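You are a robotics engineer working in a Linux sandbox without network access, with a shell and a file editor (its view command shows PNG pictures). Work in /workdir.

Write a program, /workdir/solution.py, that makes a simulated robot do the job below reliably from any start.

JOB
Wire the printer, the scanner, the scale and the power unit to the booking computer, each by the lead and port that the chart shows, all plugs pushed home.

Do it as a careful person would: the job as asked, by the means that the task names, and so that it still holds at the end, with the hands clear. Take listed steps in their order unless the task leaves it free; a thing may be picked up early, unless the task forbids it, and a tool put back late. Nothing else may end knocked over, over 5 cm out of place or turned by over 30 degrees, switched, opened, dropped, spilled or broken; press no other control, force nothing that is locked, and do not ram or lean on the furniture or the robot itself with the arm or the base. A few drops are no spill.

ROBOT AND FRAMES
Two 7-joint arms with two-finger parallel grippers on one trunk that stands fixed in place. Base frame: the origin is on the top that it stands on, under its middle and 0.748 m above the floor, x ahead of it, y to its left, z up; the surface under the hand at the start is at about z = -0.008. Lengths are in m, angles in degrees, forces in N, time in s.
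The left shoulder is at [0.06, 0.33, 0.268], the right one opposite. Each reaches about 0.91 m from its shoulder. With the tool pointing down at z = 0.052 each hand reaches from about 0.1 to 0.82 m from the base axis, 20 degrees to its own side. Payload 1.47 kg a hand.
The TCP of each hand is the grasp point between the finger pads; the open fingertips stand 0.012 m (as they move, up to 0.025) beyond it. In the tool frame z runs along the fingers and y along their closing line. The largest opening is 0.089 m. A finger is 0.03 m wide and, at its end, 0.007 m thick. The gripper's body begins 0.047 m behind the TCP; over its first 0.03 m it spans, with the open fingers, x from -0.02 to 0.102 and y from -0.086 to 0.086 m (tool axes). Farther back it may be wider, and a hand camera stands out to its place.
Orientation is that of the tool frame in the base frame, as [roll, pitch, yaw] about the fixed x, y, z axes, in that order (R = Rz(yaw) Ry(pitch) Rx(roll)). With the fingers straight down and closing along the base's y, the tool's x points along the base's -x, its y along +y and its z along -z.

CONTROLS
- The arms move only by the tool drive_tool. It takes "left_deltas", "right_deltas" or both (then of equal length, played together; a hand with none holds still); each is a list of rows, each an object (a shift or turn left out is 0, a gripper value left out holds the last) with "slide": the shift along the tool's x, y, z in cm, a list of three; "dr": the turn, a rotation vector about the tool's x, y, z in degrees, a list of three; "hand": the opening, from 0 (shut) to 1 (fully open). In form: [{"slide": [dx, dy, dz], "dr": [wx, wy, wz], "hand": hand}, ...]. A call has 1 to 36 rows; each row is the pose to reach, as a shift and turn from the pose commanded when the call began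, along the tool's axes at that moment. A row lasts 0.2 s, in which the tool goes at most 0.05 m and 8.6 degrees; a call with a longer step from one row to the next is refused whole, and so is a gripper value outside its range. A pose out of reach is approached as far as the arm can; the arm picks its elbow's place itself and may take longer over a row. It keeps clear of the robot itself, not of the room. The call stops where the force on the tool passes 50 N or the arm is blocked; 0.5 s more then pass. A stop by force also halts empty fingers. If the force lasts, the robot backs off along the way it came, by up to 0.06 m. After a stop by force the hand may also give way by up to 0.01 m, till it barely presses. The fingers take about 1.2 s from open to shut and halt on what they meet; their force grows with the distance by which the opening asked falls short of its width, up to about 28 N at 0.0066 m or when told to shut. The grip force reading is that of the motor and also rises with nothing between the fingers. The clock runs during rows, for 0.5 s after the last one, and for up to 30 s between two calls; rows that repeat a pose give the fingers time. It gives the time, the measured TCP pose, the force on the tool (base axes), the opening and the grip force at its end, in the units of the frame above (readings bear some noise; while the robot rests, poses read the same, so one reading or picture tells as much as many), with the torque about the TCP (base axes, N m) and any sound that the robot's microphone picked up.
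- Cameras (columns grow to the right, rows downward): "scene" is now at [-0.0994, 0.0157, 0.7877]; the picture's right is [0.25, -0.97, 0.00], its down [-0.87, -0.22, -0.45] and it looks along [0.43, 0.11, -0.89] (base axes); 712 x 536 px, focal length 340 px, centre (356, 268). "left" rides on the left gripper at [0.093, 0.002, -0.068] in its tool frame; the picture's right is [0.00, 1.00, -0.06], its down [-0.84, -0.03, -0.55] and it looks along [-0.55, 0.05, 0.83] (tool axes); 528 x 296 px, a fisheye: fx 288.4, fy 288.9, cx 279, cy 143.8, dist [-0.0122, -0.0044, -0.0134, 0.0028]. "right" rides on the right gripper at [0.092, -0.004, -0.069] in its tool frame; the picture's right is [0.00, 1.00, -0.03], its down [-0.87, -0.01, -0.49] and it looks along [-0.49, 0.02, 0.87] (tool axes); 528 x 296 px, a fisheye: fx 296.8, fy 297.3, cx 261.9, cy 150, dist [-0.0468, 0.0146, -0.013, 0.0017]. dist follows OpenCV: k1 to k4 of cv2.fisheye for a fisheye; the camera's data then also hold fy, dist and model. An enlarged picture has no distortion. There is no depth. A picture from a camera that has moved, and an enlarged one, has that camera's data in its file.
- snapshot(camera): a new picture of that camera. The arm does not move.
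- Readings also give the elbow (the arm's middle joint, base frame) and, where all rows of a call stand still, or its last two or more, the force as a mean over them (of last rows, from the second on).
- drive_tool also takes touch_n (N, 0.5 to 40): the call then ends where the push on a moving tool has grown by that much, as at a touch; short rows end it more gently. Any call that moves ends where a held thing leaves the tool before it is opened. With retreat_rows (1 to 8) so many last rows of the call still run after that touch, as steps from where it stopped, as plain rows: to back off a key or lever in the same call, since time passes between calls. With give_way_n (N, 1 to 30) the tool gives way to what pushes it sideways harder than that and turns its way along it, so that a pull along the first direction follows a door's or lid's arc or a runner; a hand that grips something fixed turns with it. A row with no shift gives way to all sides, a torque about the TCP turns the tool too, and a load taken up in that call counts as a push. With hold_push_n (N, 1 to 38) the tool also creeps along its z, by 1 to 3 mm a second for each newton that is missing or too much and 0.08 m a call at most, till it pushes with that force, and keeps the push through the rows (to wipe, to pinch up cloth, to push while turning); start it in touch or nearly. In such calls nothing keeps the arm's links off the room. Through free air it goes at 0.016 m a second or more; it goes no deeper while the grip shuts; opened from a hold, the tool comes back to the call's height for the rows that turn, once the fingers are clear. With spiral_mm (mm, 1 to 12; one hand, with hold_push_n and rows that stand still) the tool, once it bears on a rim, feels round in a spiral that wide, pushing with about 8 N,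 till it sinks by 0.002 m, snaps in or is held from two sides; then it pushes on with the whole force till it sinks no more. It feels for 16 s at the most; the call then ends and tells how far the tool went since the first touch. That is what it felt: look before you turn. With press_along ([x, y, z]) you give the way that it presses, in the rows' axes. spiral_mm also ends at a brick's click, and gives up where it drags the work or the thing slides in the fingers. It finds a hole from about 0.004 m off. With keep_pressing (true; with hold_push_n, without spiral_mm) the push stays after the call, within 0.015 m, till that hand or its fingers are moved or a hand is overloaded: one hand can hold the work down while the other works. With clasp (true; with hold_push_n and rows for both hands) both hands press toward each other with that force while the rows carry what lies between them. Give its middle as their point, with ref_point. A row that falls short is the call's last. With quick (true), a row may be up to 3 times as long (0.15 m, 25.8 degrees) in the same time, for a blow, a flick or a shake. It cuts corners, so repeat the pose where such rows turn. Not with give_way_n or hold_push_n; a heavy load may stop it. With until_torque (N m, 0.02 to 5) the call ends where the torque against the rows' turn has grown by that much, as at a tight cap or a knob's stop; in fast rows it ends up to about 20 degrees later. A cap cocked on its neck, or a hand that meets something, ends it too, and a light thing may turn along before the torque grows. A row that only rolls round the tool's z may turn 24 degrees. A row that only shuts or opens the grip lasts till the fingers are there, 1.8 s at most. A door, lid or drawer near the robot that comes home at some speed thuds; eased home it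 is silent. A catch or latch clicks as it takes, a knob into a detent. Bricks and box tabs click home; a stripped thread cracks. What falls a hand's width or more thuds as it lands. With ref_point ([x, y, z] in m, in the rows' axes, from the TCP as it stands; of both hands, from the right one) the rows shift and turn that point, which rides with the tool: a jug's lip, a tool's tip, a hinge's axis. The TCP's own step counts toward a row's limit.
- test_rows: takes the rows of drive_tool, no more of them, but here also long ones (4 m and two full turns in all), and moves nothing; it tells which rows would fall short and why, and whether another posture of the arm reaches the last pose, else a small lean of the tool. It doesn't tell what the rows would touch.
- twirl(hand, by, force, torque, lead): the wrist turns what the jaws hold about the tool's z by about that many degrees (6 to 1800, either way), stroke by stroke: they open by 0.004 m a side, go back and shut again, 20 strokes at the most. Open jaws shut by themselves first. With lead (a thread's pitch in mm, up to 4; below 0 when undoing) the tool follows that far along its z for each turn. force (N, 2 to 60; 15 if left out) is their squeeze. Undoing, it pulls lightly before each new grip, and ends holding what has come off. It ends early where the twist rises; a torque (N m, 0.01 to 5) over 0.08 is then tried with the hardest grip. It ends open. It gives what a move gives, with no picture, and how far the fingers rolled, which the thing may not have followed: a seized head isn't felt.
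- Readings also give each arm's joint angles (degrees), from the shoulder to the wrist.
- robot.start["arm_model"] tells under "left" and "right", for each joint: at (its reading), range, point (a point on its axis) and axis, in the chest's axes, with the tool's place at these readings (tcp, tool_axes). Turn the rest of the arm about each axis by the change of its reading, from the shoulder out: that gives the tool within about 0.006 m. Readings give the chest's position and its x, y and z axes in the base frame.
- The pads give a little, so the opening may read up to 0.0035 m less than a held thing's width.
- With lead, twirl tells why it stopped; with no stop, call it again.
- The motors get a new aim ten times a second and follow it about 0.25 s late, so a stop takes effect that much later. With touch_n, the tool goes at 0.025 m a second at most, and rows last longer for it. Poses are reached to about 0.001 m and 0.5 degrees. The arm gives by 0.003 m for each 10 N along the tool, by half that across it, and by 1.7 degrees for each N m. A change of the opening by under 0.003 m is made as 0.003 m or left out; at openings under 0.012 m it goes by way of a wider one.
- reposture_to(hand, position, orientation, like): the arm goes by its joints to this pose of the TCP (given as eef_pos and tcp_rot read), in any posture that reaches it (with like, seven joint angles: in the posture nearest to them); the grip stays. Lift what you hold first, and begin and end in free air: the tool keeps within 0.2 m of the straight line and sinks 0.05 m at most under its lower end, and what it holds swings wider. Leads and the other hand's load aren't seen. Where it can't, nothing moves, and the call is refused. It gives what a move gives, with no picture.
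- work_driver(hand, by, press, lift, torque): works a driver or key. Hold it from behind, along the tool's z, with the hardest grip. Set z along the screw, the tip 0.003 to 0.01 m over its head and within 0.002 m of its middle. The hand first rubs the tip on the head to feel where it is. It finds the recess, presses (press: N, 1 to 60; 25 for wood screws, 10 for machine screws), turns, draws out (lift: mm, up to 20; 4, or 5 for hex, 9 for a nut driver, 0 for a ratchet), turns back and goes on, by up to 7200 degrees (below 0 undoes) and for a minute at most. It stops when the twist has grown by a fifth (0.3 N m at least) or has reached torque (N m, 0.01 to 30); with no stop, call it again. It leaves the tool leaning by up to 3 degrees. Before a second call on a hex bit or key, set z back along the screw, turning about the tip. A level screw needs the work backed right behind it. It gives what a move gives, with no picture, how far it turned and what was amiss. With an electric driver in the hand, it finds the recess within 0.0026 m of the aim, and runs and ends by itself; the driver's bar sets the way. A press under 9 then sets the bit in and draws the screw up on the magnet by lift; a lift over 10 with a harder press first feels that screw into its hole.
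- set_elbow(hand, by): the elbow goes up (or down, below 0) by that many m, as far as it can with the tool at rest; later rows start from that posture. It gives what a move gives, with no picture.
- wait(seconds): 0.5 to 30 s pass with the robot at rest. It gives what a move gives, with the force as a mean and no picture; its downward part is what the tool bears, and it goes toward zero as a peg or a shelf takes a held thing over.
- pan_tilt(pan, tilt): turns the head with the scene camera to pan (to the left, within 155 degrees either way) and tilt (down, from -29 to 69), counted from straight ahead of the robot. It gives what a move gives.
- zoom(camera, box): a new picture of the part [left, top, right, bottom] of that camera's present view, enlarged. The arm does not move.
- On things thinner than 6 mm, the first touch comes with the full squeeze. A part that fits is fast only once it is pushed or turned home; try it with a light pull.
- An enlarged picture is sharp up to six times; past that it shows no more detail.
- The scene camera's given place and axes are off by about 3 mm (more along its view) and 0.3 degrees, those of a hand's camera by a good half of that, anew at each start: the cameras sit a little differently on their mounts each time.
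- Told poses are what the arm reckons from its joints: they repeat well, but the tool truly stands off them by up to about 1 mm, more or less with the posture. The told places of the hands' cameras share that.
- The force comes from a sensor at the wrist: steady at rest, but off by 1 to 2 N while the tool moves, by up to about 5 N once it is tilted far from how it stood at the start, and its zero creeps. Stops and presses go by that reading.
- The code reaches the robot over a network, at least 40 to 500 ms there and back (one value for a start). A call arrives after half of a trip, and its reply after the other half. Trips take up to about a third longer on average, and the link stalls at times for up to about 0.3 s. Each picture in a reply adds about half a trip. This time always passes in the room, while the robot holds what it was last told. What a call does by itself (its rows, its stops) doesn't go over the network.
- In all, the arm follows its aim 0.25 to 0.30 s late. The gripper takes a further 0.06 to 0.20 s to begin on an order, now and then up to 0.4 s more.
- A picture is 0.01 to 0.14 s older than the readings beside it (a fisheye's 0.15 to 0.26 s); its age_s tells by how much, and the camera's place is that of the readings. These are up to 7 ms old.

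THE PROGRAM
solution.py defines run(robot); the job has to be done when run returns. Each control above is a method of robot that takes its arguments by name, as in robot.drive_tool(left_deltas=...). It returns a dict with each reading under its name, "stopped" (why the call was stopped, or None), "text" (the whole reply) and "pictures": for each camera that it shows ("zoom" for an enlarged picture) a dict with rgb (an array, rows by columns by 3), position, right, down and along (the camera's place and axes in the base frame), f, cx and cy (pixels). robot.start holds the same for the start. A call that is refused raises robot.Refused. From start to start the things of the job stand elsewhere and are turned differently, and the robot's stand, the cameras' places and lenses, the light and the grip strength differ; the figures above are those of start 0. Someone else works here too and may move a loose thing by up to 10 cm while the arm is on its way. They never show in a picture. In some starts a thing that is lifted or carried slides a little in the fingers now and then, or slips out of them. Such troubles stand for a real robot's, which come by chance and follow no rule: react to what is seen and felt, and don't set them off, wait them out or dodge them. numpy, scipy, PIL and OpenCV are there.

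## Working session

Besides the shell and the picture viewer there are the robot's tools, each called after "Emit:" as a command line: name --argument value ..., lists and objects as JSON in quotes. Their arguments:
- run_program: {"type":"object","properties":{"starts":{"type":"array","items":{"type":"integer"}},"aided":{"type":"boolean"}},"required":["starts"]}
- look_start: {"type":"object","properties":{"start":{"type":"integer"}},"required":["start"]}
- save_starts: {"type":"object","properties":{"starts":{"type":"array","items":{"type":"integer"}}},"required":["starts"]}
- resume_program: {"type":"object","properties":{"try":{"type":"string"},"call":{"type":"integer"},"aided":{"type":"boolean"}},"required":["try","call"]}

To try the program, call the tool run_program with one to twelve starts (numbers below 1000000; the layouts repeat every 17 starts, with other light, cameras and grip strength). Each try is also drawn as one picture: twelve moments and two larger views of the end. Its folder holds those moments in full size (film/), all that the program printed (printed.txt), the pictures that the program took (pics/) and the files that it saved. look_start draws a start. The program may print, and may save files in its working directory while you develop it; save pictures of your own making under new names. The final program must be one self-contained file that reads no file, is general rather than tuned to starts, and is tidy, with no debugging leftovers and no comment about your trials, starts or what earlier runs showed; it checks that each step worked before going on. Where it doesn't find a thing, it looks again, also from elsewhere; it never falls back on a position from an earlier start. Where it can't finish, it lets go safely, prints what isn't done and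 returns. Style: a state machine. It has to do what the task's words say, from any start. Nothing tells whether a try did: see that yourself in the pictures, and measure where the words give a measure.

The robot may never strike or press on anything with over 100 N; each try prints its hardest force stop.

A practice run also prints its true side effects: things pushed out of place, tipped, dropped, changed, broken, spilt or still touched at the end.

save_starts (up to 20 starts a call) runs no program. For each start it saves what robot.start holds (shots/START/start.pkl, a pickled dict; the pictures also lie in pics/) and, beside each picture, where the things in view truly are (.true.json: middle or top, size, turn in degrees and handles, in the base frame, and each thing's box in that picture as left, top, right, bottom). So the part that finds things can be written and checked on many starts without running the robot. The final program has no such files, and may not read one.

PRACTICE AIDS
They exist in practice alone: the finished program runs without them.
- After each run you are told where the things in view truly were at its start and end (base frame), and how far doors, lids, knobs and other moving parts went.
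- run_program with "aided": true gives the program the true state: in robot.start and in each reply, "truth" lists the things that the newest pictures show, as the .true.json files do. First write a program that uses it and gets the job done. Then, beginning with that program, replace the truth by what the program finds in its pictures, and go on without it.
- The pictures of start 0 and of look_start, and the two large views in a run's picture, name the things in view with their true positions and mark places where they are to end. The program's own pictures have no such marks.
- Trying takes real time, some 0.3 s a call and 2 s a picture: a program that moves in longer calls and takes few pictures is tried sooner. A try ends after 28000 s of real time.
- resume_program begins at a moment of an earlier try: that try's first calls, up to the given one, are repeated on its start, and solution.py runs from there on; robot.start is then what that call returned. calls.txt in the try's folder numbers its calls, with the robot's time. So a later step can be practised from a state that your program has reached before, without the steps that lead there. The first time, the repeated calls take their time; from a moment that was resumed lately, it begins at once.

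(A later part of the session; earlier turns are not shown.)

```bash
cd /workdir && cat src/c_arm.py src/d_cameras.py src/dbg.py
```

```text
# ---------------------------------------------------------------- arms

class Linkage:
    """Kinematics of one arm: a shoulder of three joints, an elbow and an offset wrist."""

    def __init__(self, model, chest):
        self.limits = np.array(model["range"], float)
        points, axes = np.array(model["point"] + [model["tcp"]]) + chest, np.array(model["axis"], float)
        tool_axes = np.array(model["tool_axes"]).T
        for i, angle in enumerate(model["at"]):
            back = rotation_matrix(-angle * axes[i] / np.linalg.norm(axes[i]))
            points[i:] = points[i] + (points[i:] - points[i]) @ back.T
            axes[i:] = axes[i:] @ back.T
            tool_axes = back @ tool_axes
        self.signs = np.sign(axes.sum(axis=1))
        self.shoulder, self.flange = points[1], np.round(tool_axes)
        self.upper, self.fore, self.hand = np.diff(points[[1, 3, 5, 7]], axis=0) * (1, 0, 1)

    def forward(self, angles):
        """The tool's position and axes, a point on each joint's axis, and those axes."""
        frame, point, points, axes = np.eye(3), self.shoulder, [], []
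        links = {3: self.upper, 4: self.fore, 6: self.hand}
        for i, angle in enumerate(angles * self.signs):
            if i in links:
                point = point + frame @ links[i]
            points.append(point)
            axes.append(frame[:, 2 - i % 2] * self.signs[i])
            frame = frame @ turn("zy"[i % 2], angle)
        return point, frame @ self.flange, np.array(points), np.array(axes)

    def postures(self, position, axes):
        """Joint angles that give the pose, for a range of angles of the last joint."""
        upper, fore = np.linalg.norm(self.upper), np.linalg.norm(self.fore)
        straight = bearing(self.upper[::-2]) - bearing(self.fore[::-2])
        for last in np.arange(-168.0, 169.0, 6.0):
            wrist_axes = axes @ self.flange.T @ turn("z", -last)
            reach = position - wrist_axes @ self.hand - self.shoulder
            cosine = (reach @ reach - upper ** 2 - fore ** 2) / (2 * upper * fore)
            if abs(cosine) >= 1:
                continue
            elbow = straight + np.degrees(np.arccos(cosine))
            own_reach = self.upper + turn("y", elbow) @ self.fore
            aim = turn("z", bearing(reach)) @ turn("y", bearing((reach[2], np.hypot(*reach[:2]))))
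            untilt = turn("y", -bearing(own_reach[::-2]))
            forearm, hinge = (untilt @ turn("y", elbow))[:, 2], aim.T @ wrist_axes[:, 1]
            cosine = -forearm[2] * hinge[2] / (forearm[0] * np.hypot(*hinge[:2]) + 1e-12)
            if abs(cosine) >= 1:
                continue
            for side in (1, -1):
                frame = aim @ turn("z", bearing(hinge) + side * np.degrees(np.arccos(cosine))) @ untilt
                first, second, third = bearing(frame[:, 2]), np.degrees(np.arccos(frame[2, 2])), bearing(frame[2] * (-1, 1, 1))
                if abs(third) > 90:
                    first, second, third = wrap(first + 180), -second, wrap(third + 180)
                rest = (frame @ turn("y", elbow)).T @ wrist_axes
                fifth, sixth = bearing((rest[1, 1], -rest[0, 1])), bearing((rest[2, 2], -rest[2, 0]))
                yield np.array([first, second, third, elbow, fifth, sixth, last]) * self.signs

    def strain(self, angles, points):
        """How awkward a posture is: joints near their stops, the elbow low or far to one side."""
        room = np.minimum(angles - self.limits[:, 0], self.limits[:, 1] - angles)
        reach, elbow = points[5] - self.shoulder, points[3] - self.shoulder
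        elbow = elbow - reach * (elbow @ reach) / (reach @ reach)
        sideways = elbow @ np.cross(UP, reach) / np.hypot(*reach[:2])
        swivel = np.degrees(np.arcsin(min(abs(sideways) / np.linalg.norm(elbow), 1.0)))
        if room.min() < 3 or swivel > 60 or elbow[2] < 0:
            return np.inf
        return (swivel / 30) ** 2 + np.sum(np.maximum(1 - room / 20, 0) ** 2) * 4 + (angles[5] < 0)

    def route_strain(self, angles, route):
        """The worst strain when the route is followed from a posture with the least joint motion."""
        position, axes, points, hinges = self.forward(angles)
        worst = self.strain(angles, points)
        for start, goal in zip(route, route[1:]):
            for target, target_axes in poses_between(start, goal, 0.02, 5.0):
                if worst == np.inf:
                    return worst
                error = np.r_[target - position, np.radians(rotation_vector(target_axes @ axes.T))]
                jacobian = np.vstack([np.cross(hinges, position - points).T, hinges.T])
                step = jacobian.T @ np.linalg.solve(jacobian @ jacobian.T + 1e-5 * np.eye(6), error)
                angles = angles + np.degrees(step)
                position, axes, points, hinges = self.forward(angles)
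                reached = np.linalg.norm(target - position) < 0.01
                worst = max(worst, self.strain(angles, points)) if reached else np.inf
        return worst

    def starts(self, route):
        """(strain, angles) of the easiest posture from which the route can be followed, for each way of holding the wrist."""
        easiest = {}
        for angles in self.postures(*route[0]):
            kind, strain = (angles[5] > 0, angles[6] > 0), self.route_strain(angles, route)
            if strain < easiest.get(kind, (np.inf,))[0]:
                easiest[kind] = (strain, angles)
        return easiest.values()


FULL_OPENING = 0.089
FINGERTIP = 0.025
FINGER_HALF_WIDTH = 0.015
LOW_HOLD = FINGERTIP + 0.0013
TRAVEL_HEIGHT = 0.27
LOOKING_HEIGHT = 0.15
PARKED = np.array([0.0, -50.0, -25.0, 105.0, 0.0, 125.0, 0.0])
TURNING = np.array([10.0, -50.0, 0.0, 110.0])


@lru_cache
def hand_outline(gap):
    """Points on the outside of the fingers, the gripper's body and the camera, in the tool's frame."""
    points = []
    for above_tips in np.arange(0.0, 0.18, 0.006):
        side = gap / 2 + np.interp(above_tips, (0.0, 0.044, 0.058, 0.072, 0.1), (0.007, 0.018, 0.032, 0.038, 0.044))
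        front = np.interp(above_tips, (0.05, 0.072, 0.1, 0.12), (FINGER_HALF_WIDTH, 0.02, 0.02, 0.04))
        points.append(level_grid((-front, 0.0, front), np.linspace(-side, side, 7), FINGERTIP - above_tips))
        if above_tips > 0.07:
            points.append(level_grid(np.linspace(0.03, 0.115, 6), (-0.025, 0.025), FINGERTIP - above_tips))
    return np.vstack(points)


def finger_corners(gap, side):
    """The corners of a solid round one finger, in the tool's frame."""
    return np.vstack([level_grid((-0.018, 0.018), side * (gap / 2 + np.array([-0.002, thickness])), z)
                      for thickness, z in ((0.009, FINGERTIP + 0.002), (0.028, -0.035))])


def hold_at(place, degrees=0.0, height=LOW_HOLD):
    """The pose of a hand that holds a plug from above, with the front of its body clear of the fingers."""
    return place.at(-0.0055, 0.0, height), tool(place.heading + degrees)


class Arm:
    """One arm. It keeps track of the commanded pose, from which drive_tool counts its rows."""

    def __init__(self, robot, side):
        self.robot, self.side = robot, side
        self.linkage = Linkage(robot.start["arm_model"][side], np.array(robot.start["chest position"]))
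        self.reply = robot.start
        self.aim = self.first_pose = self.pose

    def read(self, name):
        return np.array(self.reply[f"{self.side}_{name}"], float)

    @property
    def pose(self):
        return self.position, Rotation.from_euler("xyz", self.read("tcp_rot"), degrees=True).as_matrix()

    @property
    def position(self):
        return self.read("eef_pos")

    @property
    def force(self):
        return self.read("ft_force")

    @property
    def gap(self):
        return float(self.read("finger_gap"))

    def rows(self, poses):
        origin, axes = self.aim
        return [{"slide": (100 * axes.T @ (position - origin)).tolist(),
                 "dr": rotation_vector(axes.T @ goal).tolist()} for position, goal in poses]

    def drive(self, position=None, axes=None, gap=None, step=0.03, turn_step=7.5, rest=1, **options):
        """Goes in a straight line. Tells whether nothing stopped it."""
        goal = (self.aim[0] if position is None else np.array(position, float), self.aim[1] if axes is None else axes)
        poses = poses_between(self.aim, goal, step, turn_step) + [goal] * rest
        while poses:
            batch, poses = poses[:22], poses[22:]
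            rows = self.rows(batch)
            if gap is not None:
                rows[0]["hand"] = min(gap / FULL_OPENING, 1.0)
            self.reply = self.robot.drive_tool(**{f"{self.side}_deltas": rows}, **options)
            DEBUG(self, goal)
            if "out of reach" in self.reply["text"]:
                self.aim = self.pose
                raise StepFailed(f"a pose is out of the {self.side} arm's reach")
            if self.reply["stopped"]:
                self.aim = self.pose
                return False
            self.aim = batch[-1]
        return True

    def move(self, *pose, **options):
        if not self.drive(*pose, **options):
            raise StepFailed(f"the {self.side} arm was stopped: {self.reply['stopped']}")

    def settle(self, position, axes, **options):
        """Goes to a pose in free air and takes out the error that is left."""
        self.move(position, axes, rest=2, **options)
        for _ in range(2):
            reached, reached_axes = self.pose
            if np.linalg.norm(position - reached) > 0.006:
                raise StepFailed(f"something is in the way of the {self.side} hand")
            if np.linalg.norm(position - reached) > 0.0003 or np.linalg.norm(rotation_vector(axes @ reached_axes.T)) > 0.3:
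                self.move(self.aim[0] + position - reached, axes @ reached_axes.T @ self.aim[1], rest=2)

    def touch(self, shift):
        """Feels along the shift. Gives the position where the hand met something."""
        if self.drive(self.aim[0] + shift, step=0.0025, touch_n=4):
            raise StepFailed("the hand felt nothing where something should be")
        return self.position

    def grip(self, gap):
        self.drive(gap=gap, rest=3)

    def can_follow(self, route):
        poses = [pose for start, goal in zip([self.aim] + route, route) for pose in poses_between(start, goal, 1.0, 45.0)]
        text = self.robot.test_rows(**{f"{self.side}_deltas": self.rows(poses)})["text"]
        TRACE(text[:300]) if "fall short" in text else None
        return "fall short" not in text

    def over(self, position, axes):
        """A pose high over the desk and well within reach, near the one given."""
        outward = (position - self.linkage.shoulder)[:2]
        outward *= np.clip(np.linalg.norm(outward), 0.24, 0.52) / np.linalg.norm(outward)
        return np.array([*(self.linkage.shoulder[:2] + outward), TRAVEL_HEIGHT]), axes

    def rise(self):
        if self.position[2] < TRAVEL_HEIGHT - 0.01:
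            for position in (self.aim[0] + 0.04 * UP, self.over(*self.aim)[0]):
                with suppress(StepFailed):
                    self.drive(position, rest=0)

    def swing_to(self, angles, splits=2):
        """Goes by the joints, in halves if the way is too wide for one go. Tells whether it got there."""
        present = self.read("joint angles")
        if np.abs(present - angles).max() < 2:
            return True
        position, axes, _, _ = self.linkage.forward(angles)
        try:
            self.reply = self.robot.reposture_to(
                hand=self.side, position=position.tolist(), like=angles.tolist(),
                orientation=Rotation.from_matrix(axes).as_euler("xyz", degrees=True).tolist())
        except self.robot.Refused:
            TRACE("refused", self.side, present.round(), angles.round()) if not splits else None
            return splits > 0 and self.swing_to((present + angles) / 2, splits - 1) and self.swing_to(angles, splits - 1)
        self.aim = self.pose
        TRACE("posture", self.side, angles.round(), self.read("joint angles").round(), self.reply["stopped"]) if self.reply["stopped"] or np.abs(angles - self.read("joint angles")).max() > 12 else None
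        return not self.reply["stopped"]

    def take_posture(self, angles):
        """Rises and goes to a posture. A wrist that has to turn over does so high up, where there is room."""
        self.rise()
        ends = (self.read("joint angles"), angles)
        stops = [np.r_[TURNING, (end[4], -85, 0) if end[5] < 0 else PARKED[4:]] for end in ends]
        return all(self.swing_to(stop) for stop in stops * int(abs(stops[0][4] - stops[1][4]) > 90) + [angles])

    def park(self, swing=0.0):
        """Folds the arm up out of the head's view, swung inward about its base by so many degrees."""
        if not self.take_posture(PARKED + swing * np.eye(7)[0]):
            raise StepFailed(f"the {self.side} arm does not get out of the way")
# ---------------------------------------------------------------- cameras

class Cameras:
    """Takes the pictures and evens out the cameras' colours and mounting errors."""

    def __init__(self, robot):
        self.robot = robot
        self.first = {name: View(picture) for name, picture in robot.start["pictures"].items()}
        head = self.first["scene"]
        self.middle = (head.eye - head.axes[:, 2] * head.eye[2] / head.axes[2, 2])[1]
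        self.errors = {"left": np.zeros(3), "right": np.zeros(3)}
        self.desk_colour = None

    def enlarge(self, name, point, size):
        half, whole = np.array(size) / 2, self.first[name]
        middle = np.clip(point, half, whole.rgb.shape[1::-1] - half)
        return self.robot.zoom(camera=name, box=[int(edge) for edge in np.r_[middle - half, middle + half]])["pictures"]["zoom"]

    def overview(self, with_chart=False):
        whole = View(self.robot.snapshot(camera="scene")["pictures"]["scene"])
        points = [(0.62, self.middle - 0.08, 0.13)] * with_chart + [(0.36, self.middle + y, 0.0) for y in (0.32, -0.44, -0.04)]
        size = np.array(whole.rgb.shape[1::-1]) / 2.8
        view = View(mosaic(whole.picture, [self.enlarge("scene", whole.project(np.array(point)), size) for point in points], 3))
        view.desk_colour = usual_colour(view.flatten((0.32, self.middle, 0.0), *np.eye(3)[:2], 0.14, 0.8, 0.005))
        pixels = view.rgb[::4, ::4].reshape(-1, 3)
        white = pixels[(pixels.mean(axis=1) > 1.15 * view.desk_colour.mean()) & (pixels.max(axis=1) < 250)
                       & (pixels.min(axis=1) > 0.7 * pixels.max(axis=1))]
        if len(white):
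            view.balance = OFF_WHITE / np.median(white / white[:, 1:2], axis=0)
        self.desk_colour = view.desk_colour * view.balance
        return view

    def close_up(self, arm, point=None, size=280):
        """What the hand's camera sees: all of it, or a square of that many pixels round a point."""
        position, axes = arm.pose
        if point is None:
            picture = self.robot.snapshot(camera=arm.side)["pictures"][arm.side]
        else:
            as_at_first = arm.first_pose[0] + arm.first_pose[1] @ axes.T @ (point - position)
            picture = self.enlarge(arm.side, self.first[arm.side].project(as_at_first), (size, size))
        view = View({**picture, "position": np.array(picture["position"]) + axes @ self.errors[arm.side]})
        view.fingers = [position + finger_corners(arm.gap, side) @ axes.T for side in (1, -1)]
        desk = level_grid(np.arange(0.1, 0.39, 0.01), self.middle + np.arange(-0.6, 0.45, 0.01))
        desk = desk[view.shows(desk)]
        view.desk_colour = usual_colour(view.sample(view.rgb, desk[None]) if len(desk) > 100 else view.rgb)
        view.balance = self.desk_colour / view.desk_colour * view.desk_colour[1] / self.desk_colour[1]
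        return view

    def calibrate(self, arm):
        """Corrects the place of the hand's camera by where it sees the shut fingers against the bare desk."""
        position, axes = arm.pose
        corner = position + axes @ (FINGER_HALF_WIDTH, 0.0, FINGERTIP)
        view, pitch = self.close_up(arm, corner, 120), 0.0001
        light = np.log(view.flatten(corner, axes[:, 1], -axes[:, 2], 0.04, 0.04, pitch).mean(axis=2) + 6)
        model = np.pad(np.zeros((50, 140), np.float32), ((0, 20), (20, 20)), constant_values=1)
        _, fit, _, (column, row) = cv2.minMaxLoc(cv2.matchTemplate(light, model, cv2.TM_CCOEFF_NORMED))
        error = -pitch * np.array([0, column + 90 - 200, row + 50 - 200])
        sight = axes.T @ (corner - view.eye)
        TRACE("calibrate", arm.side, round(fit, 2), (error * 1000).round(1))
        SAVE("calib", view, arm.pose)
        if fit > 0.5 and np.linalg.norm(error) < 0.008:
            self.errors[arm.side] += error - sight * (error @ sight) / (sight @ sight)


import pickle, time
VERBOSE = False
LOGF = open('log.txt', 'w'); COUNT = [0]; JOB = [None]; LAST = {}
np.set_printoptions(suppress=True, legacy='1.25')
def TRACE(*a): LOGF.write('   ' + ' '.join(map(str, a)) + '\n'); LOGF.flush()
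_print = print
def print(*a):
    TRACE('!!!', *a); j = JOB[0]; t = j.task
    _print(COUNT[0], (t.name if isinstance(t, Device) else t.lead.colour + '>' + t.device.name) if t else '', *[str(x)[:130] for x in a])
class Spy:
    def __init__(s, r): s.r = r; s.start = r.start; s.Refused = r.Refused
    def __getattr__(s, n):
        def f(**k):
            COUNT[0] += 1; out = getattr(s.r, n)(**k); LAST.update(out)
            if 'heard' in out['text'] and 'snap' not in out['text']: TRACE('HEARD', [l for l in out['text'].split('\n') if 'heard' in l])
            return out
        return f
def STATE(job, state):
    JOB[0] = job; t = job.task
    LOGF.write(f"{COUNT[0]} t{LAST.get('time_s', 0):.0f} {state.__name__} {(t.name if isinstance(t, Device) else t.lead.colour + '>' + t.device.name) if t and state.__name__ != 'choose' else ''}\n")
PUSHF = open('push.txt', 'w')
def PUSHLOG(job, mouth, force):
    a = job.arm; PUSHF.write(f"{COUNT[0]} {(mouth.local(a.position)*1e3).round(1)} F{force.round(1)} M{(a.read('moment')@mouth.axes).round(2)} r{(rotation_vector(a.pose[1]@tool(mouth.heading).T)@mouth.axes).round(1)}\n"); PUSHF.flush()
def ABORT(job, state): return state and state.__name__ == 'choose' and (job.setbacks > 10 or COUNT[0] > 1400)
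def SAVE(name, view, *extra):
    pickle.dump((view.picture, view.desk_colour, view.balance, extra, LAST.get('truth')), open(f'{COUNT[0]:04d}_{name}.pkl', 'wb'))
def TRUTH(job):
    c = [t for t in LAST.get('truth') or [] if t['name'] == job.task.lead.colour.lower() + ' plug']
    if not c: return ''
    t = min(c, key=lambda t: np.linalg.norm(job.plug.origin - t['centre']))
    e = job.plug.local(t['centre']) * 1000 - ((job.task.lead.tip * 1000 - 10) / 2, 0, job.task.lead.height * 500 + 1); a = wrap(t['yaw'] + 90 - job.plug.heading)
    return f"T{e.round(1)} {a:.1f} {t.get('tilt')}" if np.abs(e).max() > 2.5 or abs(a) > 3 else ''
def DEBUG(arm, goal):
    r = arm.reply
    ex = [l for l in r['text'].split('\n') if not l.startswith(('left_','right_','chest','head','time','left joints','right joints')) and l != r['stopped'] and 'snap' not in l]
    if VERBOSE or ex or (r['stopped'] and 'as much as was asked' not in r['stopped']):
        TRACE(' ', COUNT[0], arm.side[0], np.round(goal[0]*1000,1).tolist(), 'e', np.round((arm.position-goal[0])*1000,1).tolist(), 'F', arm.force.tolist(), arm.gap, (r['stopped'] or '')[:100], ex or '')
```

```bash
cd /workdir && cat src/e_desk.py
```

```text
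# ---------------------------------------------------------------- what is known about the desk

RAIL_HEIGHT = 0.05
BASE_RADIUS = 0.066
CARRYING_HEIGHT = 0.04
SLOTS = {"COMPUTER": 0.0, "SCALE": -0.22, "SCANNER": 0.1925, "PRINTER": 0.33, "POWER UNIT": -0.36}
# A plug's score in a picture: from FAINT on it may be there, from SURE on it is.
FAINT, SURE = 0.12, 0.3


@dataclass(eq=False)
class Device:
    """It is done when it stands against the rail, which takes the push of the plugs. seen is where the head saw it then."""
    name: str
    place: Place = None
    seen: Place = None
    done: bool = False
    failures: float = 0

    @property
    def shape(self):
        return DEVICES[self.name]

    def has_moved(self, place):
        before, slack = (self.seen, 0.002) if self.seen else (self.place, 0.02)
        x, y, _ = np.abs(before.local(place.origin))
        swing = np.radians(abs(place.heading - before.heading)) * self.shape.blocks[0].half[1]
        return max(x + swing, y / 2) > slack


@dataclass(eq=False)
class Port:
    """It is done when its plug is home. side is 1 for the left one of a lead's two ports and -1 for the right one."""
    device: Device
    lead: Lead
    side: int
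    label: str = None
    offset: float = 0.0
    partner: "Port" = None
    pushed: bool = False
    filled: bool = False
    awkward: bool = False
    failures: float = 0

    @property
    def done(self):
        return self.pushed and self.filled

    @property
    def place(self):
        return self.device.place.moved(FRONT, self.offset, PORT_HEIGHT)

    def looks_filled(self, view, device_place):
        neck = device_place.world(level_grid(FRONT - np.arange(0.02, 0.045, 0.002), [self.offset], PORT_HEIGHT + 0.003))
        steps = np.arange(-4, 5) * 0.001
        return view.sample(view.likeness(self.lead.colour), neck + level_grid(steps, steps)[:, None]).mean(axis=1).max() > 0.58

    def turn_from(self, plug):
        """The plug's heading against the port's, counted the way round that puts no loop into the lead."""
        return 90 * self.side + wrap(plug.heading - self.place.heading - 90 * self.side)

    def way(self, plug, goal=None):
        """Places that take a plug over the other leads and clear of the devices to a goal, or else to just below the port."""
        port, lead = self.place, self.lead
        goal = goal or port.moved(-BODY / 2 - lead.tip - 0.014, 0, -0.010 - lead.height / 2)
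        start, end = (*port.local(plug.origin), self.turn_from(plug)), (*port.local(goal.origin), goal.heading - port.heading)
        raised = np.array([start, end])
        raised[:, 2] = CARRYING_HEIGHT - PORT_HEIGHT
        across = np.linspace(*np.minimum(raised, (-0.1, np.inf, np.inf, np.inf)), 2 + int(abs(start[3] - end[3]) / 90))
        return [port.moved(*step) for step in (start, raised[0], *across, raised[1], end)]


class Desk:
    """Where the things are, and where there is room for a hand."""

    def __init__(self, middle, bases):
        self.middle, self.bases = middle, np.array(bases)[:, :2]
        self.devices = {name: Device(name) for name in SLOTS}
        self.computer = self.devices["COMPUTER"]
        self.ports = []
        self.height = 0.0
        self.row = None
        self.view = None

    def ports_of(self, device):
        return [port for port in self.ports if port.device is device]

    def spots(self, near, far, pitch):
        return level_grid(np.arange(near, far, pitch), self.middle + np.arange(-0.75, 0.7, pitch), self.height)

    def depth(self, place):
        """How far a place lies in front of the row of devices."""
        return FRONT - self.row.local(place.origin)[0]

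    # ------------------------------------------------------------ devices

    def update(self, view):
        """Finds the devices and their plugs in a new overview. One that has moved and still lacks a plug is seated anew."""
        self.view = view
        for device in self.devices.values():
            guess, ports = device.seen or device.place, self.ports_of(device)
            score, place = view.refine(device.shape, guess.moved(z=self.height - guess.origin[2])) if guess else (0, None)
            if score < 0.22 or not device.done:
                place = view.best(device.shape, self.spots(0.24, 0.7, 0.01), np.arange(-84, 85, 12), 0.15, place)
            if not place:
                raise StepFailed(f"the {device.name} is not in sight")
            for port in ports:
                port.filled = port.looks_filled(view, place)
                TRACE("PORT", port.lead.colour, device.name, port.pushed, port.filled) if port.pushed != port.filled else None
            if not device.done or device.has_moved(place):
                TRACE("moved", device.name, ((device.seen or device.place).local(place.origin) * 1000).round(1), round(place.heading - (device.seen or device.place).heading, 1)) if device.done else None
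                device.done = device.done and all(port.done for port in ports)
                device.place, device.seen = place, None
            if device.done:
                device.seen = device.seen or place

    def slot(self, device):
        if device.name == "POWER UNIT":
            return min(SLOTS[device.name], self.row.local(self.devices["SCALE"].place.origin)[1] - 0.135)
        return SLOTS[device.name]

    def far_from_slot(self, device):
        if device is self.computer:
            return False
        (x, y, _), turned = self.row.local(device.place.origin), device.place.heading - self.row.heading
        slide, aside, askew = (0.1, 0.025, 20) if device.name == "SCALE" else (0.03, 0.015, 9)
        return not -slide < x < 0.03 or abs(y - self.slot(device)) > aside or abs(turned) > askew

    def way_to_slot(self, device):
        """Places for a device: up, clear of the rail for turning, square, along the rail, up to it and down."""
        (x, y, _), turned = self.row.local(device.place.origin), device.place.heading - self.row.heading
        behind = x > DEPTH / 2
        lift = 0.018 + RAIL_HEIGHT * behind
        swing = np.hypot(*device.shape.blocks[0].half[:2]) - DEPTH / 2 + 0.005
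        free = x if behind else min(x, -swing * min(abs(turned) / 25, 1), -0.005)
        slot = self.slot(device)
        steps = [(x, y, 0, turned), (x, y, lift, turned), (free, y, lift, turned), (free, y, lift, 0),
                 (free, slot, lift, 0), (-0.005 - 0.005 * behind, slot, lift, 0), (-0.005, slot, 0, 0)]
        return [self.row.moved(*step) for step in steps]

    # ------------------------------------------------------------ leads

    def lead_spots(self, view, lead, width):
        """Spots on the open desk where the lead's colour shows, at least so wide."""
        tops = self.spots(-0.05, 0.55, 0.003) + 0.6 * lead.height * UP
        tops = tops[view.shows(tops)]
        column, row = view.project(tops)
        tops = tops[cv2.erode(view.likeness(lead.colour), view.square(width))[row.astype(int), column.astype(int)] > 0.3]
        for device in self.devices.values():
            for block in self.solids(device):
                tops = tops[~block.hides(device.place.local(tops), device.place.local(view.eye))]
        return tops - 0.6 * lead.height * UP

    def loose_plugs(self, view, lead):
        """(score, place) for the lead's plugs that lie on the desk, the likeliest first."""
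        spots = self.lead_spots(view, lead, 0.005)
        for port in self.ports:
            if port.filled and port.lead is lead:
                sight = port.place.at(-BODY / 2) - view.eye
                seeming = view.eye + sight * (self.height + lead.height / 2 - view.eye[2]) / sight[2]
                spots = spots[np.linalg.norm(spots - seeming, axis=1) > 0.035]
        return [(score, place) for score, place in view.find(lead.plug, spots, np.arange(-180, 180, 15), 5) if score > FAINT]

    def plug_for(self, port, found):
        """(score, place) of the plug for this port, among those found: a lead's left end goes to its left port."""
        def outward(item):
            return port.side * self.row.axes[:, 1] @ (item[1].at(0.1) - (port.place.origin + port.partner.place.origin) / 2)

        if not port.partner.filled:
            both = len(found) > 1 and found[1][0] > SURE
            found = [max(found[:2], key=outward)] if both else [item for item in found if outward(item) > 0]
        return found[0] if found else (0.0, None)

    def cord_from(self, start, lead):
        """Places along the lead's cord, in their order from a point near one of its ends, as far as the head can follow it."""
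        spots = self.lead_spots(self.view, lead, 0.0)
        pieces, cord = list(self.view.candidates(lead.cord, spots, np.arange(-90, 90, 10), 40, 0.5)), []
        while pieces and (piece := min(pieces, key=lambda place: place.distance(start))).distance(start) < 0.11:
            pieces = [place for place in pieces if place.distance(piece.origin) < place.distance(start) or place.distance(start) > 0.11]
            pieces.remove(piece)
            cord.append(piece)
            start = piece.origin
        return cord

    def difficulty(self, port, plugs):
        """Plugs near a front come first, before others go in above them; then the outer ends, which draws the leads apart.

        Worst is to lay a lead across one whose plug has to come back over it.
        """
        plug = plugs[port]
        depth = self.depth(plug) if plug else 0.25
        if depth < 0.1 and port.failures < 3 and not self.has_room(plug, port.lead):
            return depth - 1.0
        cost = 0.4 * port.failures ** 2 + 6.0 * (port.device is self.computer) + 6.0 * depth
        for other, place in plugs.items():
            if place and other.lead is not port.lead and self.depth(place) < max(depth, 0.15) + 0.02:
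                crossing, end = other.side * other.place.local([port.place.origin, place.origin])[:, 1]
                cost += 40 * crossing * (0 < crossing < end + 0.02) + (abs(crossing - end) < 0.035)
        return cost

    # ------------------------------------------------------------ room for the hand

    def solids(self, device):
        """The device's blocks and those of the plugs in it."""
        return device.shape.blocks + [Block((FRONT - 0.045, FRONT), span(port.lead.width, port.offset), span(0.012, PORT_HEIGHT), 0.0, None)
                                      for port in self.ports_of(device) if port.filled]

    def clearance(self, pose, gap, but=None):
        """The least distance from the hand to the devices, the plugs in them and the arms' bases."""
        points = pose[0] + hand_outline(gap) @ pose[1].T
        near = [device for device in self.devices.values() if device is not but and device.place.distance(pose[0]) < 0.3]
        distances = [block.distance(device.place.local(points)).min() for device in near for block in self.solids(device)]
        return min(distances + [np.linalg.norm(points[:, None, :2] - self.bases, axis=2).min() - BASE_RADIUS])

    def has_room(self, plug, lead, degrees=0.0, margin=0.004):
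        return self.clearance(hold_at(plug, degrees), lead.opening) > margin

    def in_the_open(self, place):
        return self.depth(place) > 0.085 and np.linalg.norm(self.bases - place.origin[:2], axis=1).min() > 0.19

    def barest(self, spots):
        """The spot with the most bare desk round it."""
        room = cv2.distanceTransform(np.uint8(self.view.likeness("desk") > 0.5), cv2.DIST_L2, 3)
        return spots[self.view.sample(room, spots[None]).argmax()]

    def landing(self, view, plug, lead, degrees):
        """How far ahead of their hold on a plug the open fingers can come down between the leads, if anywhere."""
        own = [block.corners(0.0015) for block in lead.plug.blocks] + [lead.plug.blocks[1].corners(0.003) - (0.012, 0, 0)]
        strands = view.without(view.strands(LEADS), [plug.world(corners) for corners in own])
        across = np.linspace(-1, 1, 23) * (lead.opening / 2 + 0.008)
        fingers = np.vstack([level_grid(np.arange(-0.022, 0.012, 0.002), across, z) for z in (0.003, 0.022)])
        offsets = sorted(np.arange(-7, 17) * 0.003, key=abs)
        TRACE("landing", "".join(str(min(int(view.sample(strands, plug.moved(x).world(fingers)[None]).mean() / 0.005), 9)) + "|" * int(x == 0) for x in sorted(offsets)))
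        return next((offset for offset in offsets if view.sample(strands, plug.moved(offset).world(fingers)[None]).mean() < 0.005
                     and self.has_room(plug.moved(offset), lead, degrees)), None)

    def fingertips_on(self, plug, lead, axes):
        """A pose with the shut fingers on the plug's top and clear of all else, if there is one."""
        top = plug.at(z=lead.height + FINGERTIP)
        shifts = sorted(level_grid(np.arange(0, -0.0125, -0.002), np.arange(-0.012, 0.013, 0.003)), key=np.linalg.norm)
        poses = ((top + self.row.axes @ shift, axes) for shift in shifts)
        return next((pose for pose in poses if self.clearance(pose, 0.0) > 0.0035), None)

    def way_out(self, view, plug, lead, pose):
        """The shift that slides a plug past the fewest leads to where the fingers have room round it, if there is one."""
        strands = view.strands(set(LEADS) - {lead.colour})
        patch = plug.world(level_grid(np.arange(-0.03, 0.025, 0.003), np.arange(-0.024, 0.025, 0.003), 0.004))

        def cost(shift):
            halfway, there = view.sample(strands, patch + np.outer((0.5, 1.0), shift)[:, None]).mean(axis=1)
            return halfway / 2 + there + np.linalg.norm(shift) + max(-shift @ plug.axes[:, 0], 0.0)

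        shifts = [turn("z", degrees)[:, 0] * length for degrees in range(0, 360, 20) for length in np.arange(0.02, 0.11, 0.01)]
        return next((shift for shift in sorted(shifts, key=cost)
                     if self.has_room(Place(plug.origin + shift, plug.heading), lead, margin=0.017)
                     and all(self.clearance((pose[0] + share * shift, pose[1]), 0.0) > 0.003 for share in (0.1, 0.25, 0.5, 1.0))), None)
```

```bash
cd /workdir && sed -n 1,260p src/f_job.py
```

```text
# ---------------------------------------------------------------- the job

TRIES = 10
# Where a device is gripped: the TCP's x and z in the device's frame, the hand's turns against it, and the width there.
HOLDS = {"PRINTER": (0.016, 0.118, (-90, 90), 0.063), "SCANNER": (0.031, 0.155, (180, 0), 0.072),
         "POWER UNIT": (0.0, 0.062, (180, 0), 0.080), "SCALE": (0.016, 0.085, (90, -90), 0.070)}
# For each new try at seeing the desk: the swing of the parked arms and the head's extra pan.
VIEWPOINTS = ((0, 0), (-15, -5), (20, 5), (-10, 10), (35, -10))
# Shifts to the side and upward with which a plug is offered to its port.
PROBES = 0.0014 * np.array([(0, 0), (0, 1), (0, -1), (1, 0), (-1, 0), (0, 2), (0, -2), (0, 3)])


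class Job:
    """A state machine: each state is a method that returns the next state, and a failed step leads to recover."""

    def __init__(self, robot):
        self.robot = robot
        self.arms = [Arm(robot, side) for side in ("left", "right")]
        self.cameras = Cameras(robot)
        self.desk = Desk(self.cameras.middle, [arm.linkage.shoulder for arm in self.arms])
        self.arm = self.arms[0]       # the one at work
        self.task = None              # the device or port in hand
        self.plug = None              # where that port's plug lies
        self.close_view = None        # the hand's last look at it
        self.misses = 0               # looks that did not find it where it was expected
        self.grip_height = LOW_HOLD   # of the TCP over the underside of the held plug
        self.mouth = None             # the TCP's place with the plug's tip at the port
        self.way_back = []            # poses from a safe place for the held thing to where the hand is
        self.viewpoint = 0
        self.setbacks = 0

    def run(self):
        state = self.survey
        while state:
            STATE(self, state)
            try:
                state = state()
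            except (StepFailed, self.robot.Refused) as failure:
                print(f"{state.__name__}: {failure}")
                self.setbacks += 1
                state = self.recover if self.setbacks < 7 * TRIES else self.finish
            state = state if not ABORT(self, state) else self.finish

    # ------------------------------------------------------------ states: getting to know the desk

    def survey(self):
        """Finds the devices and reads the chart."""
        desk = self.desk
        self.look_from_above(with_chart=True)
        spots = level_grid(np.arange(0.4, 0.7, 0.01), desk.computer.place.origin[1] + np.arange(-0.4, 0.4, 0.01))
        chart = desk.view.best(CHART, spots, np.arange(-18, 19, 6), 0.0)
        if not chart:
            raise StepFailed("the chart is not in sight")
        for name, colour, label in read_chart(desk.view, chart):
            side = int(np.sign(SLOTS[name]))
            outer = Port(desk.devices[name], LEADS[colour], side)
            outer.partner = Port(desk.computer, LEADS[colour], -side, label, partner=outer)
            desk.ports += [outer, outer.partner]
        return self.feel_desk

    def feel_desk(self):
        """Each hand touches a bare spot, which gives the desk's height, and checks its camera there."""
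        spot = self.desk.barest(level_grid(np.arange(0.2, 0.33, 0.01), np.arange(-0.12, 0.13, 0.01)))
        heights = []
        for arm in self.arms:
            self.begin([[(spot + 0.02 * UP, tool(0))]], arms=[arm])
            arm.move(spot + 0.055 * UP, gap=0.0, rest=2)
            self.cameras.calibrate(arm)
            heights.append(arm.touch(-0.06 * UP)[2] - FINGERTIP)
        TRACE("desk", np.round(heights, 4))
        if np.ptp(heights) > 0.0035:
            raise StepFailed("the hands disagree about the desk's height")
        self.desk.height, self.desk.row = np.mean(heights), self.desk.computer.place
        return self.choose

    def choose(self):
        """Looks at how things stand and takes up the next task."""
        desk = self.desk
        self.look_from_above()
        if state := self.next_device():
            return state
        ports = [port for port in desk.ports if port.device.done and not port.done and port.failures < TRIES]
        if not ports:
            return self.finish
        loose = {colour: desk.loose_plugs(desk.view, LEADS[colour]) for colour in {port.lead.colour for port in ports}}
        found = {port: desk.plug_for(port, loose[port.lead.colour]) for port in ports}
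        plugs = {port: place for port, (_, place) in found.items()}
        self.task, self.misses = min(ports, key=lambda port: desk.difficulty(port, plugs)), 0
        score, self.plug = found[self.task]
        TRACE("options", " ".join(f"{p.lead.colour[0]}{p.device.name[0]}{desk.difficulty(p, plugs):.1f}/{found[p][0]:.2f}" for p in ports))
        return self.approach_plug if score > SURE else self.search_plug

    # ------------------------------------------------------------ states: standing the devices against the rail

    def lift_device(self):
        """Lifts a device just clear of the desk and sets it down square in front of the rail."""
        device, desk = self.task, self.desk
        x, z, turns, width = HOLDS[device.name]

        def route(degrees):
            return [(place.at(x, 0, z), tool(place.heading + degrees)) for place in desk.way_to_slot(device)]

        turns = [degrees for degrees in turns if desk.clearance(route(degrees)[-1], FULL_OPENING, device) > 0.0] or turns
        degrees = turns[self.begin([route(degrees) for degrees in turns], TRAVEL_HEIGHT)]
        arm = self.arm
        self.look_at_device()
        (grasp, axes), *carry, end = route(degrees)
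        arm.move((*grasp[:2], TRAVEL_HEIGHT), axes)
        arm.settle(grasp + 0.04 * UP, axes)
        arm.move(grasp, touch_n=8)
        arm.grip(0.0)
        if abs(arm.gap - width + 0.001) > 0.005:
            raise StepFailed(f"the {device.name} is not in the fingers")
        self.carry([(grasp, axes)] + carry, step=0.01, turn_step=4.0)
        self.way_back = [end]
        self.put_down(FULL_OPENING)
        device.place = desk.way_to_slot(device)[-1]
        return self.seat_device

    def seat_device(self):
        """Pushes a device back till it bears on the rail. That also tells just where its front is."""
        device, desk, place = self.task, self.desk, self.task.place
        middle = PORT_PITCH / 2 * any(port.filled and not port.offset for port in desk.ports_of(device))
        offsets = [middle] + [-1.5 * PORT_PITCH, 1.5 * PORT_PITCH] * (device is desk.computer)
        self.begin([[(place.at(-0.04, 0, 0.25), tool(place.heading))]
                    + [(place.at(FRONT - 0.04, y, 0.05), tool(place.heading, 10)) for y in offsets]], TRAVEL_HEIGHT)
        self.look_at_device()
        if desk.far_from_slot(device):
            raise StepFailed(f"the {device.name} is not in front of its place")
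        points = [self.press_front(device.place.moved(FRONT, y, 0.027)) for y in offsets]
        place = Place(device.place.origin, bearing(points[2] - points[1]) - 90 if device is desk.computer else desk.row.heading)
        device.place = place.moved(place.local(points[-1])[0] - FRONT)
        if device is desk.computer:
            desk.row = device.place
        TRACE("seated", device.name, (desk.row.local(device.place.origin) * 1000).round(1), round(place.heading, 2))
        if abs(desk.row.local(device.place.origin)[0]) > 0.005:
            raise StepFailed(f"the {device.name} does not stand against the rail")
        return self.find_ports

    def find_ports(self):
        """Finds the ports on a seated device and reads the computer's labels."""
        device, place, ports = self.task, self.task.place, self.desk.ports_of(self.task)
        self.arm.move(place.at(FRONT - 0.055, 0, 0.165), tool(place.heading), gap=FULL_OPENING, rest=3)
        view = self.cameras.close_up(self.arm, place.at(FRONT, 0, PORT_HEIGHT), 296)
        if device is self.desk.computer and not any(port.pushed for port in ports):
            offsets = PORT_PITCH * np.arange(2, -3, -1)
            patches = [view.flatten(place.at(FRONT, y, 0.053), -place.axes[:, 1], UP, 0.06, 0.02, 0.0004) for y in offsets]
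            labels = read_words(patches, PORT_NAMES, range(15, 25))
            for port in ports:
                port.offset = offsets[labels.index(port.label)]
        if port := min((port for port in ports if not port.filled), key=lambda port: abs(port.offset), default=None):
            device.place = place.moved(y=find_port(view, port.place, port.lead, (0.015, 0.006))[1])
        device.done = True
        return self.next_device() or self.choose

    # ------------------------------------------------------------ states: getting at a plug

    def search_plug(self):
        """Looks with a hand's camera for a plug that is not plainly in sight: where it may be, and where its cord leads."""
        port, desk, hint = self.task, self.desk, self.plug
        other_end = desk.plug_for(port.partner, desk.loose_plugs(desk.view, port.lead))[1]
        start = (port.partner.place if port.partner.filled or not other_end else other_end).at(-0.05)
        clues = ([hint] if hint else []) + desk.cord_from(start, port.lead)[-1:]
        looks = [place.origin[1] for place in clues] + list(start[1] + port.side * np.array([0.36, 0.12, -0.12]))
        while looks:
            y, looks = looks[0], [other for other in looks if abs(other - looks[0]) > 0.1]
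            with suppress(StepFailed):
                self.begin([[(np.array([0.3, y - 0.06 * side, TRAVEL_HEIGHT]), tool(90 * side))] for side in (1, -1)], TRAVEL_HEIGHT)
                view = self.cameras.close_up(self.arm)
                found = desk.loose_plugs(view, port.lead)
                SAVE("search", view, port.lead.colour); TRACE("search", round(y, 2), [(round(s, 2), p.origin[:2].round(2).tolist()) for s, p in found])
                self.plug = desk.plug_for(port, [(score, place) for score, place in found
                                                 if score > SURE or hint and hint.distance(place.origin) < 0.02])[1]
                if self.plug:
                    return self.approach_plug
        self.plug = None
        return self.reel_in

    def approach_plug(self):
        """Goes over the plug, looks at it closely and decides whether the fingers have room round it."""
        port = self.task
        if port.awkward or not self.desk.has_room(self.plug, port.lead):
            return self.draw_plug_out
        try:
            self.begin([[hold_at(place) for place in port.way(self.plug)]])
        except StepFailed:
            return self.shift_plug
        return self.look_at_plug() or (self.fetch_plug if self.desk.has_room(self.plug, port.lead) else self.draw_plug_out)

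    def draw_plug_out(self):
        """Puts the fingertips on a plug that is hard to grip and slides it into the open, which also lays it flat."""
        port, desk = self.task, self.desk
        port.failures, port.awkward = port.failures + 0.5, False
        straight = (self.plug.at(z=port.lead.height + FINGERTIP), tool(desk.row.heading))
        turned = [(straight[0], tool(desk.row.heading + degrees)) for degrees in (-20, 20, -60, 60, -100, 100, -140, 140, 180)]
        outward = desk.row.axes[:, 0] * np.clip(desk.depth(self.plug) - 0.1, -0.065, 0.0)
        try:
            self.begin([[pose, (pose[0] + outward, pose[1])]
                        for pose in [straight] + [pose for pose in turned if desk.clearance(pose, 0.0) > 0.015]])
        except StepFailed:
            return self.reel_in
        if state := self.look_at_plug():
            return state
        arm = self.arm
        pose = desk.fingertips_on(self.plug, port.lead, arm.aim[1])
        shift = pose and desk.way_out(self.close_view, self.plug, port.lead, pose)
        TRACE("way out", round(desk.depth(self.plug) * 1000), None if shift is None else (shift[:2] * 1000).round())
        if shift is None:
            return self.reel_in
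        arm.move((*pose[0][:2], arm.aim[0][2]), gap=0.0)
        arm.move(pose[0] + 0.045 * UP)
        arm.move(arm.touch(-0.053 * UP) - 0.0013 * UP)
        arm.drive(arm.aim[0] + shift, step=0.005, touch_n=15)
        return self.choose

    def shift_plug(self):
        """Lays a plug from which no arm gets to the port on a bare spot nearer to it."""
        port, desk = self.task, self.desk
        port.failures += 0.5
        spots = level_grid(np.arange(-0.17, -0.09, 0.01), port.side * np.arange(-0.04, 0.07, 0.01), -PORT_HEIGHT)
        spot = desk.barest(port.place.world(spots))
        options = [(Place(spot, port.place.heading + share * port.turn_from(self.plug)), degrees)
                   for share in (0.4, 0.7, 1.0) for degrees in (0, 180) if desk.has_room(self.plug, port.lead, degrees)]
        try:
            goal, degrees = options[self.begin([[hold_at(place, degrees) for place in port.way(self.plug, goal)]
                                                for goal, degrees in options])]
        except StepFailed:
            return self.reel_in
        if state := self.look_at_plug():
            return state
        self.way_back = [self.pick_and_carry(goal, degrees)]
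        self.put_down(port.lead.opening)
        port.awkward = False
        return self.choose

    def reel_in(self):
        """Pulls on the cord till a plug that is out of sight or reach lies in the open."""
        port, desk, lead = self.task, self.desk, self.task.lead
        port.failures += 1
        cord = desk.cord_from(self.plug.at(-0.04), lead) if self.plug else desk.cord_from(port.partner.place.at(-0.08), lead)[::-1]
        free = [place for place in cord if desk.in_the_open(place)]
        if len(free) < 3:
            raise StepFailed(f"neither the {lead.colour} plug nor its cord can be got at")
        pull = 0.04 + (self.plug or cord[0]).distance(free[0].origin)
        options = [(piece, min(free[index:], key=lambda place: abs(place.distance(piece.origin) - pull)).origin - piece.origin, degrees)
                   for index, piece in enumerate(free[:2]) for degrees in (0, 180)]

        def route(piece, shift, degrees):
            position, axes = hold_at(piece, degrees, FINGERTIP + 0.0005)
            return [(position + step, axes) for step in (0.0, 0.012 * UP, shift + 0.012 * UP, shift + 0.005 * UP)]

        piece, shift, degrees = options[self.begin([route(*option) for option in options])]
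        arm, steps = self.arm, np.arange(-0.021, 0.022, 0.0015)
        view = self.cameras.close_up(arm, piece.origin)
        SAVE("cord", view, lead.colour, piece.origin, piece.heading); TRACE("reel", piece.origin.round(3), shift.round(3))
        piece = view.best(lead.cord, piece.world(level_grid(steps, steps)), piece.heading + np.arange(-18, 19, 6), FAINT)
        if not piece:
            raise StepFailed(f"the {lead.colour} cord is no longer there")
        *poses, end = route(piece, shift, degrees)
        self.come_down(*poses[0], CORD + 0.009)
```

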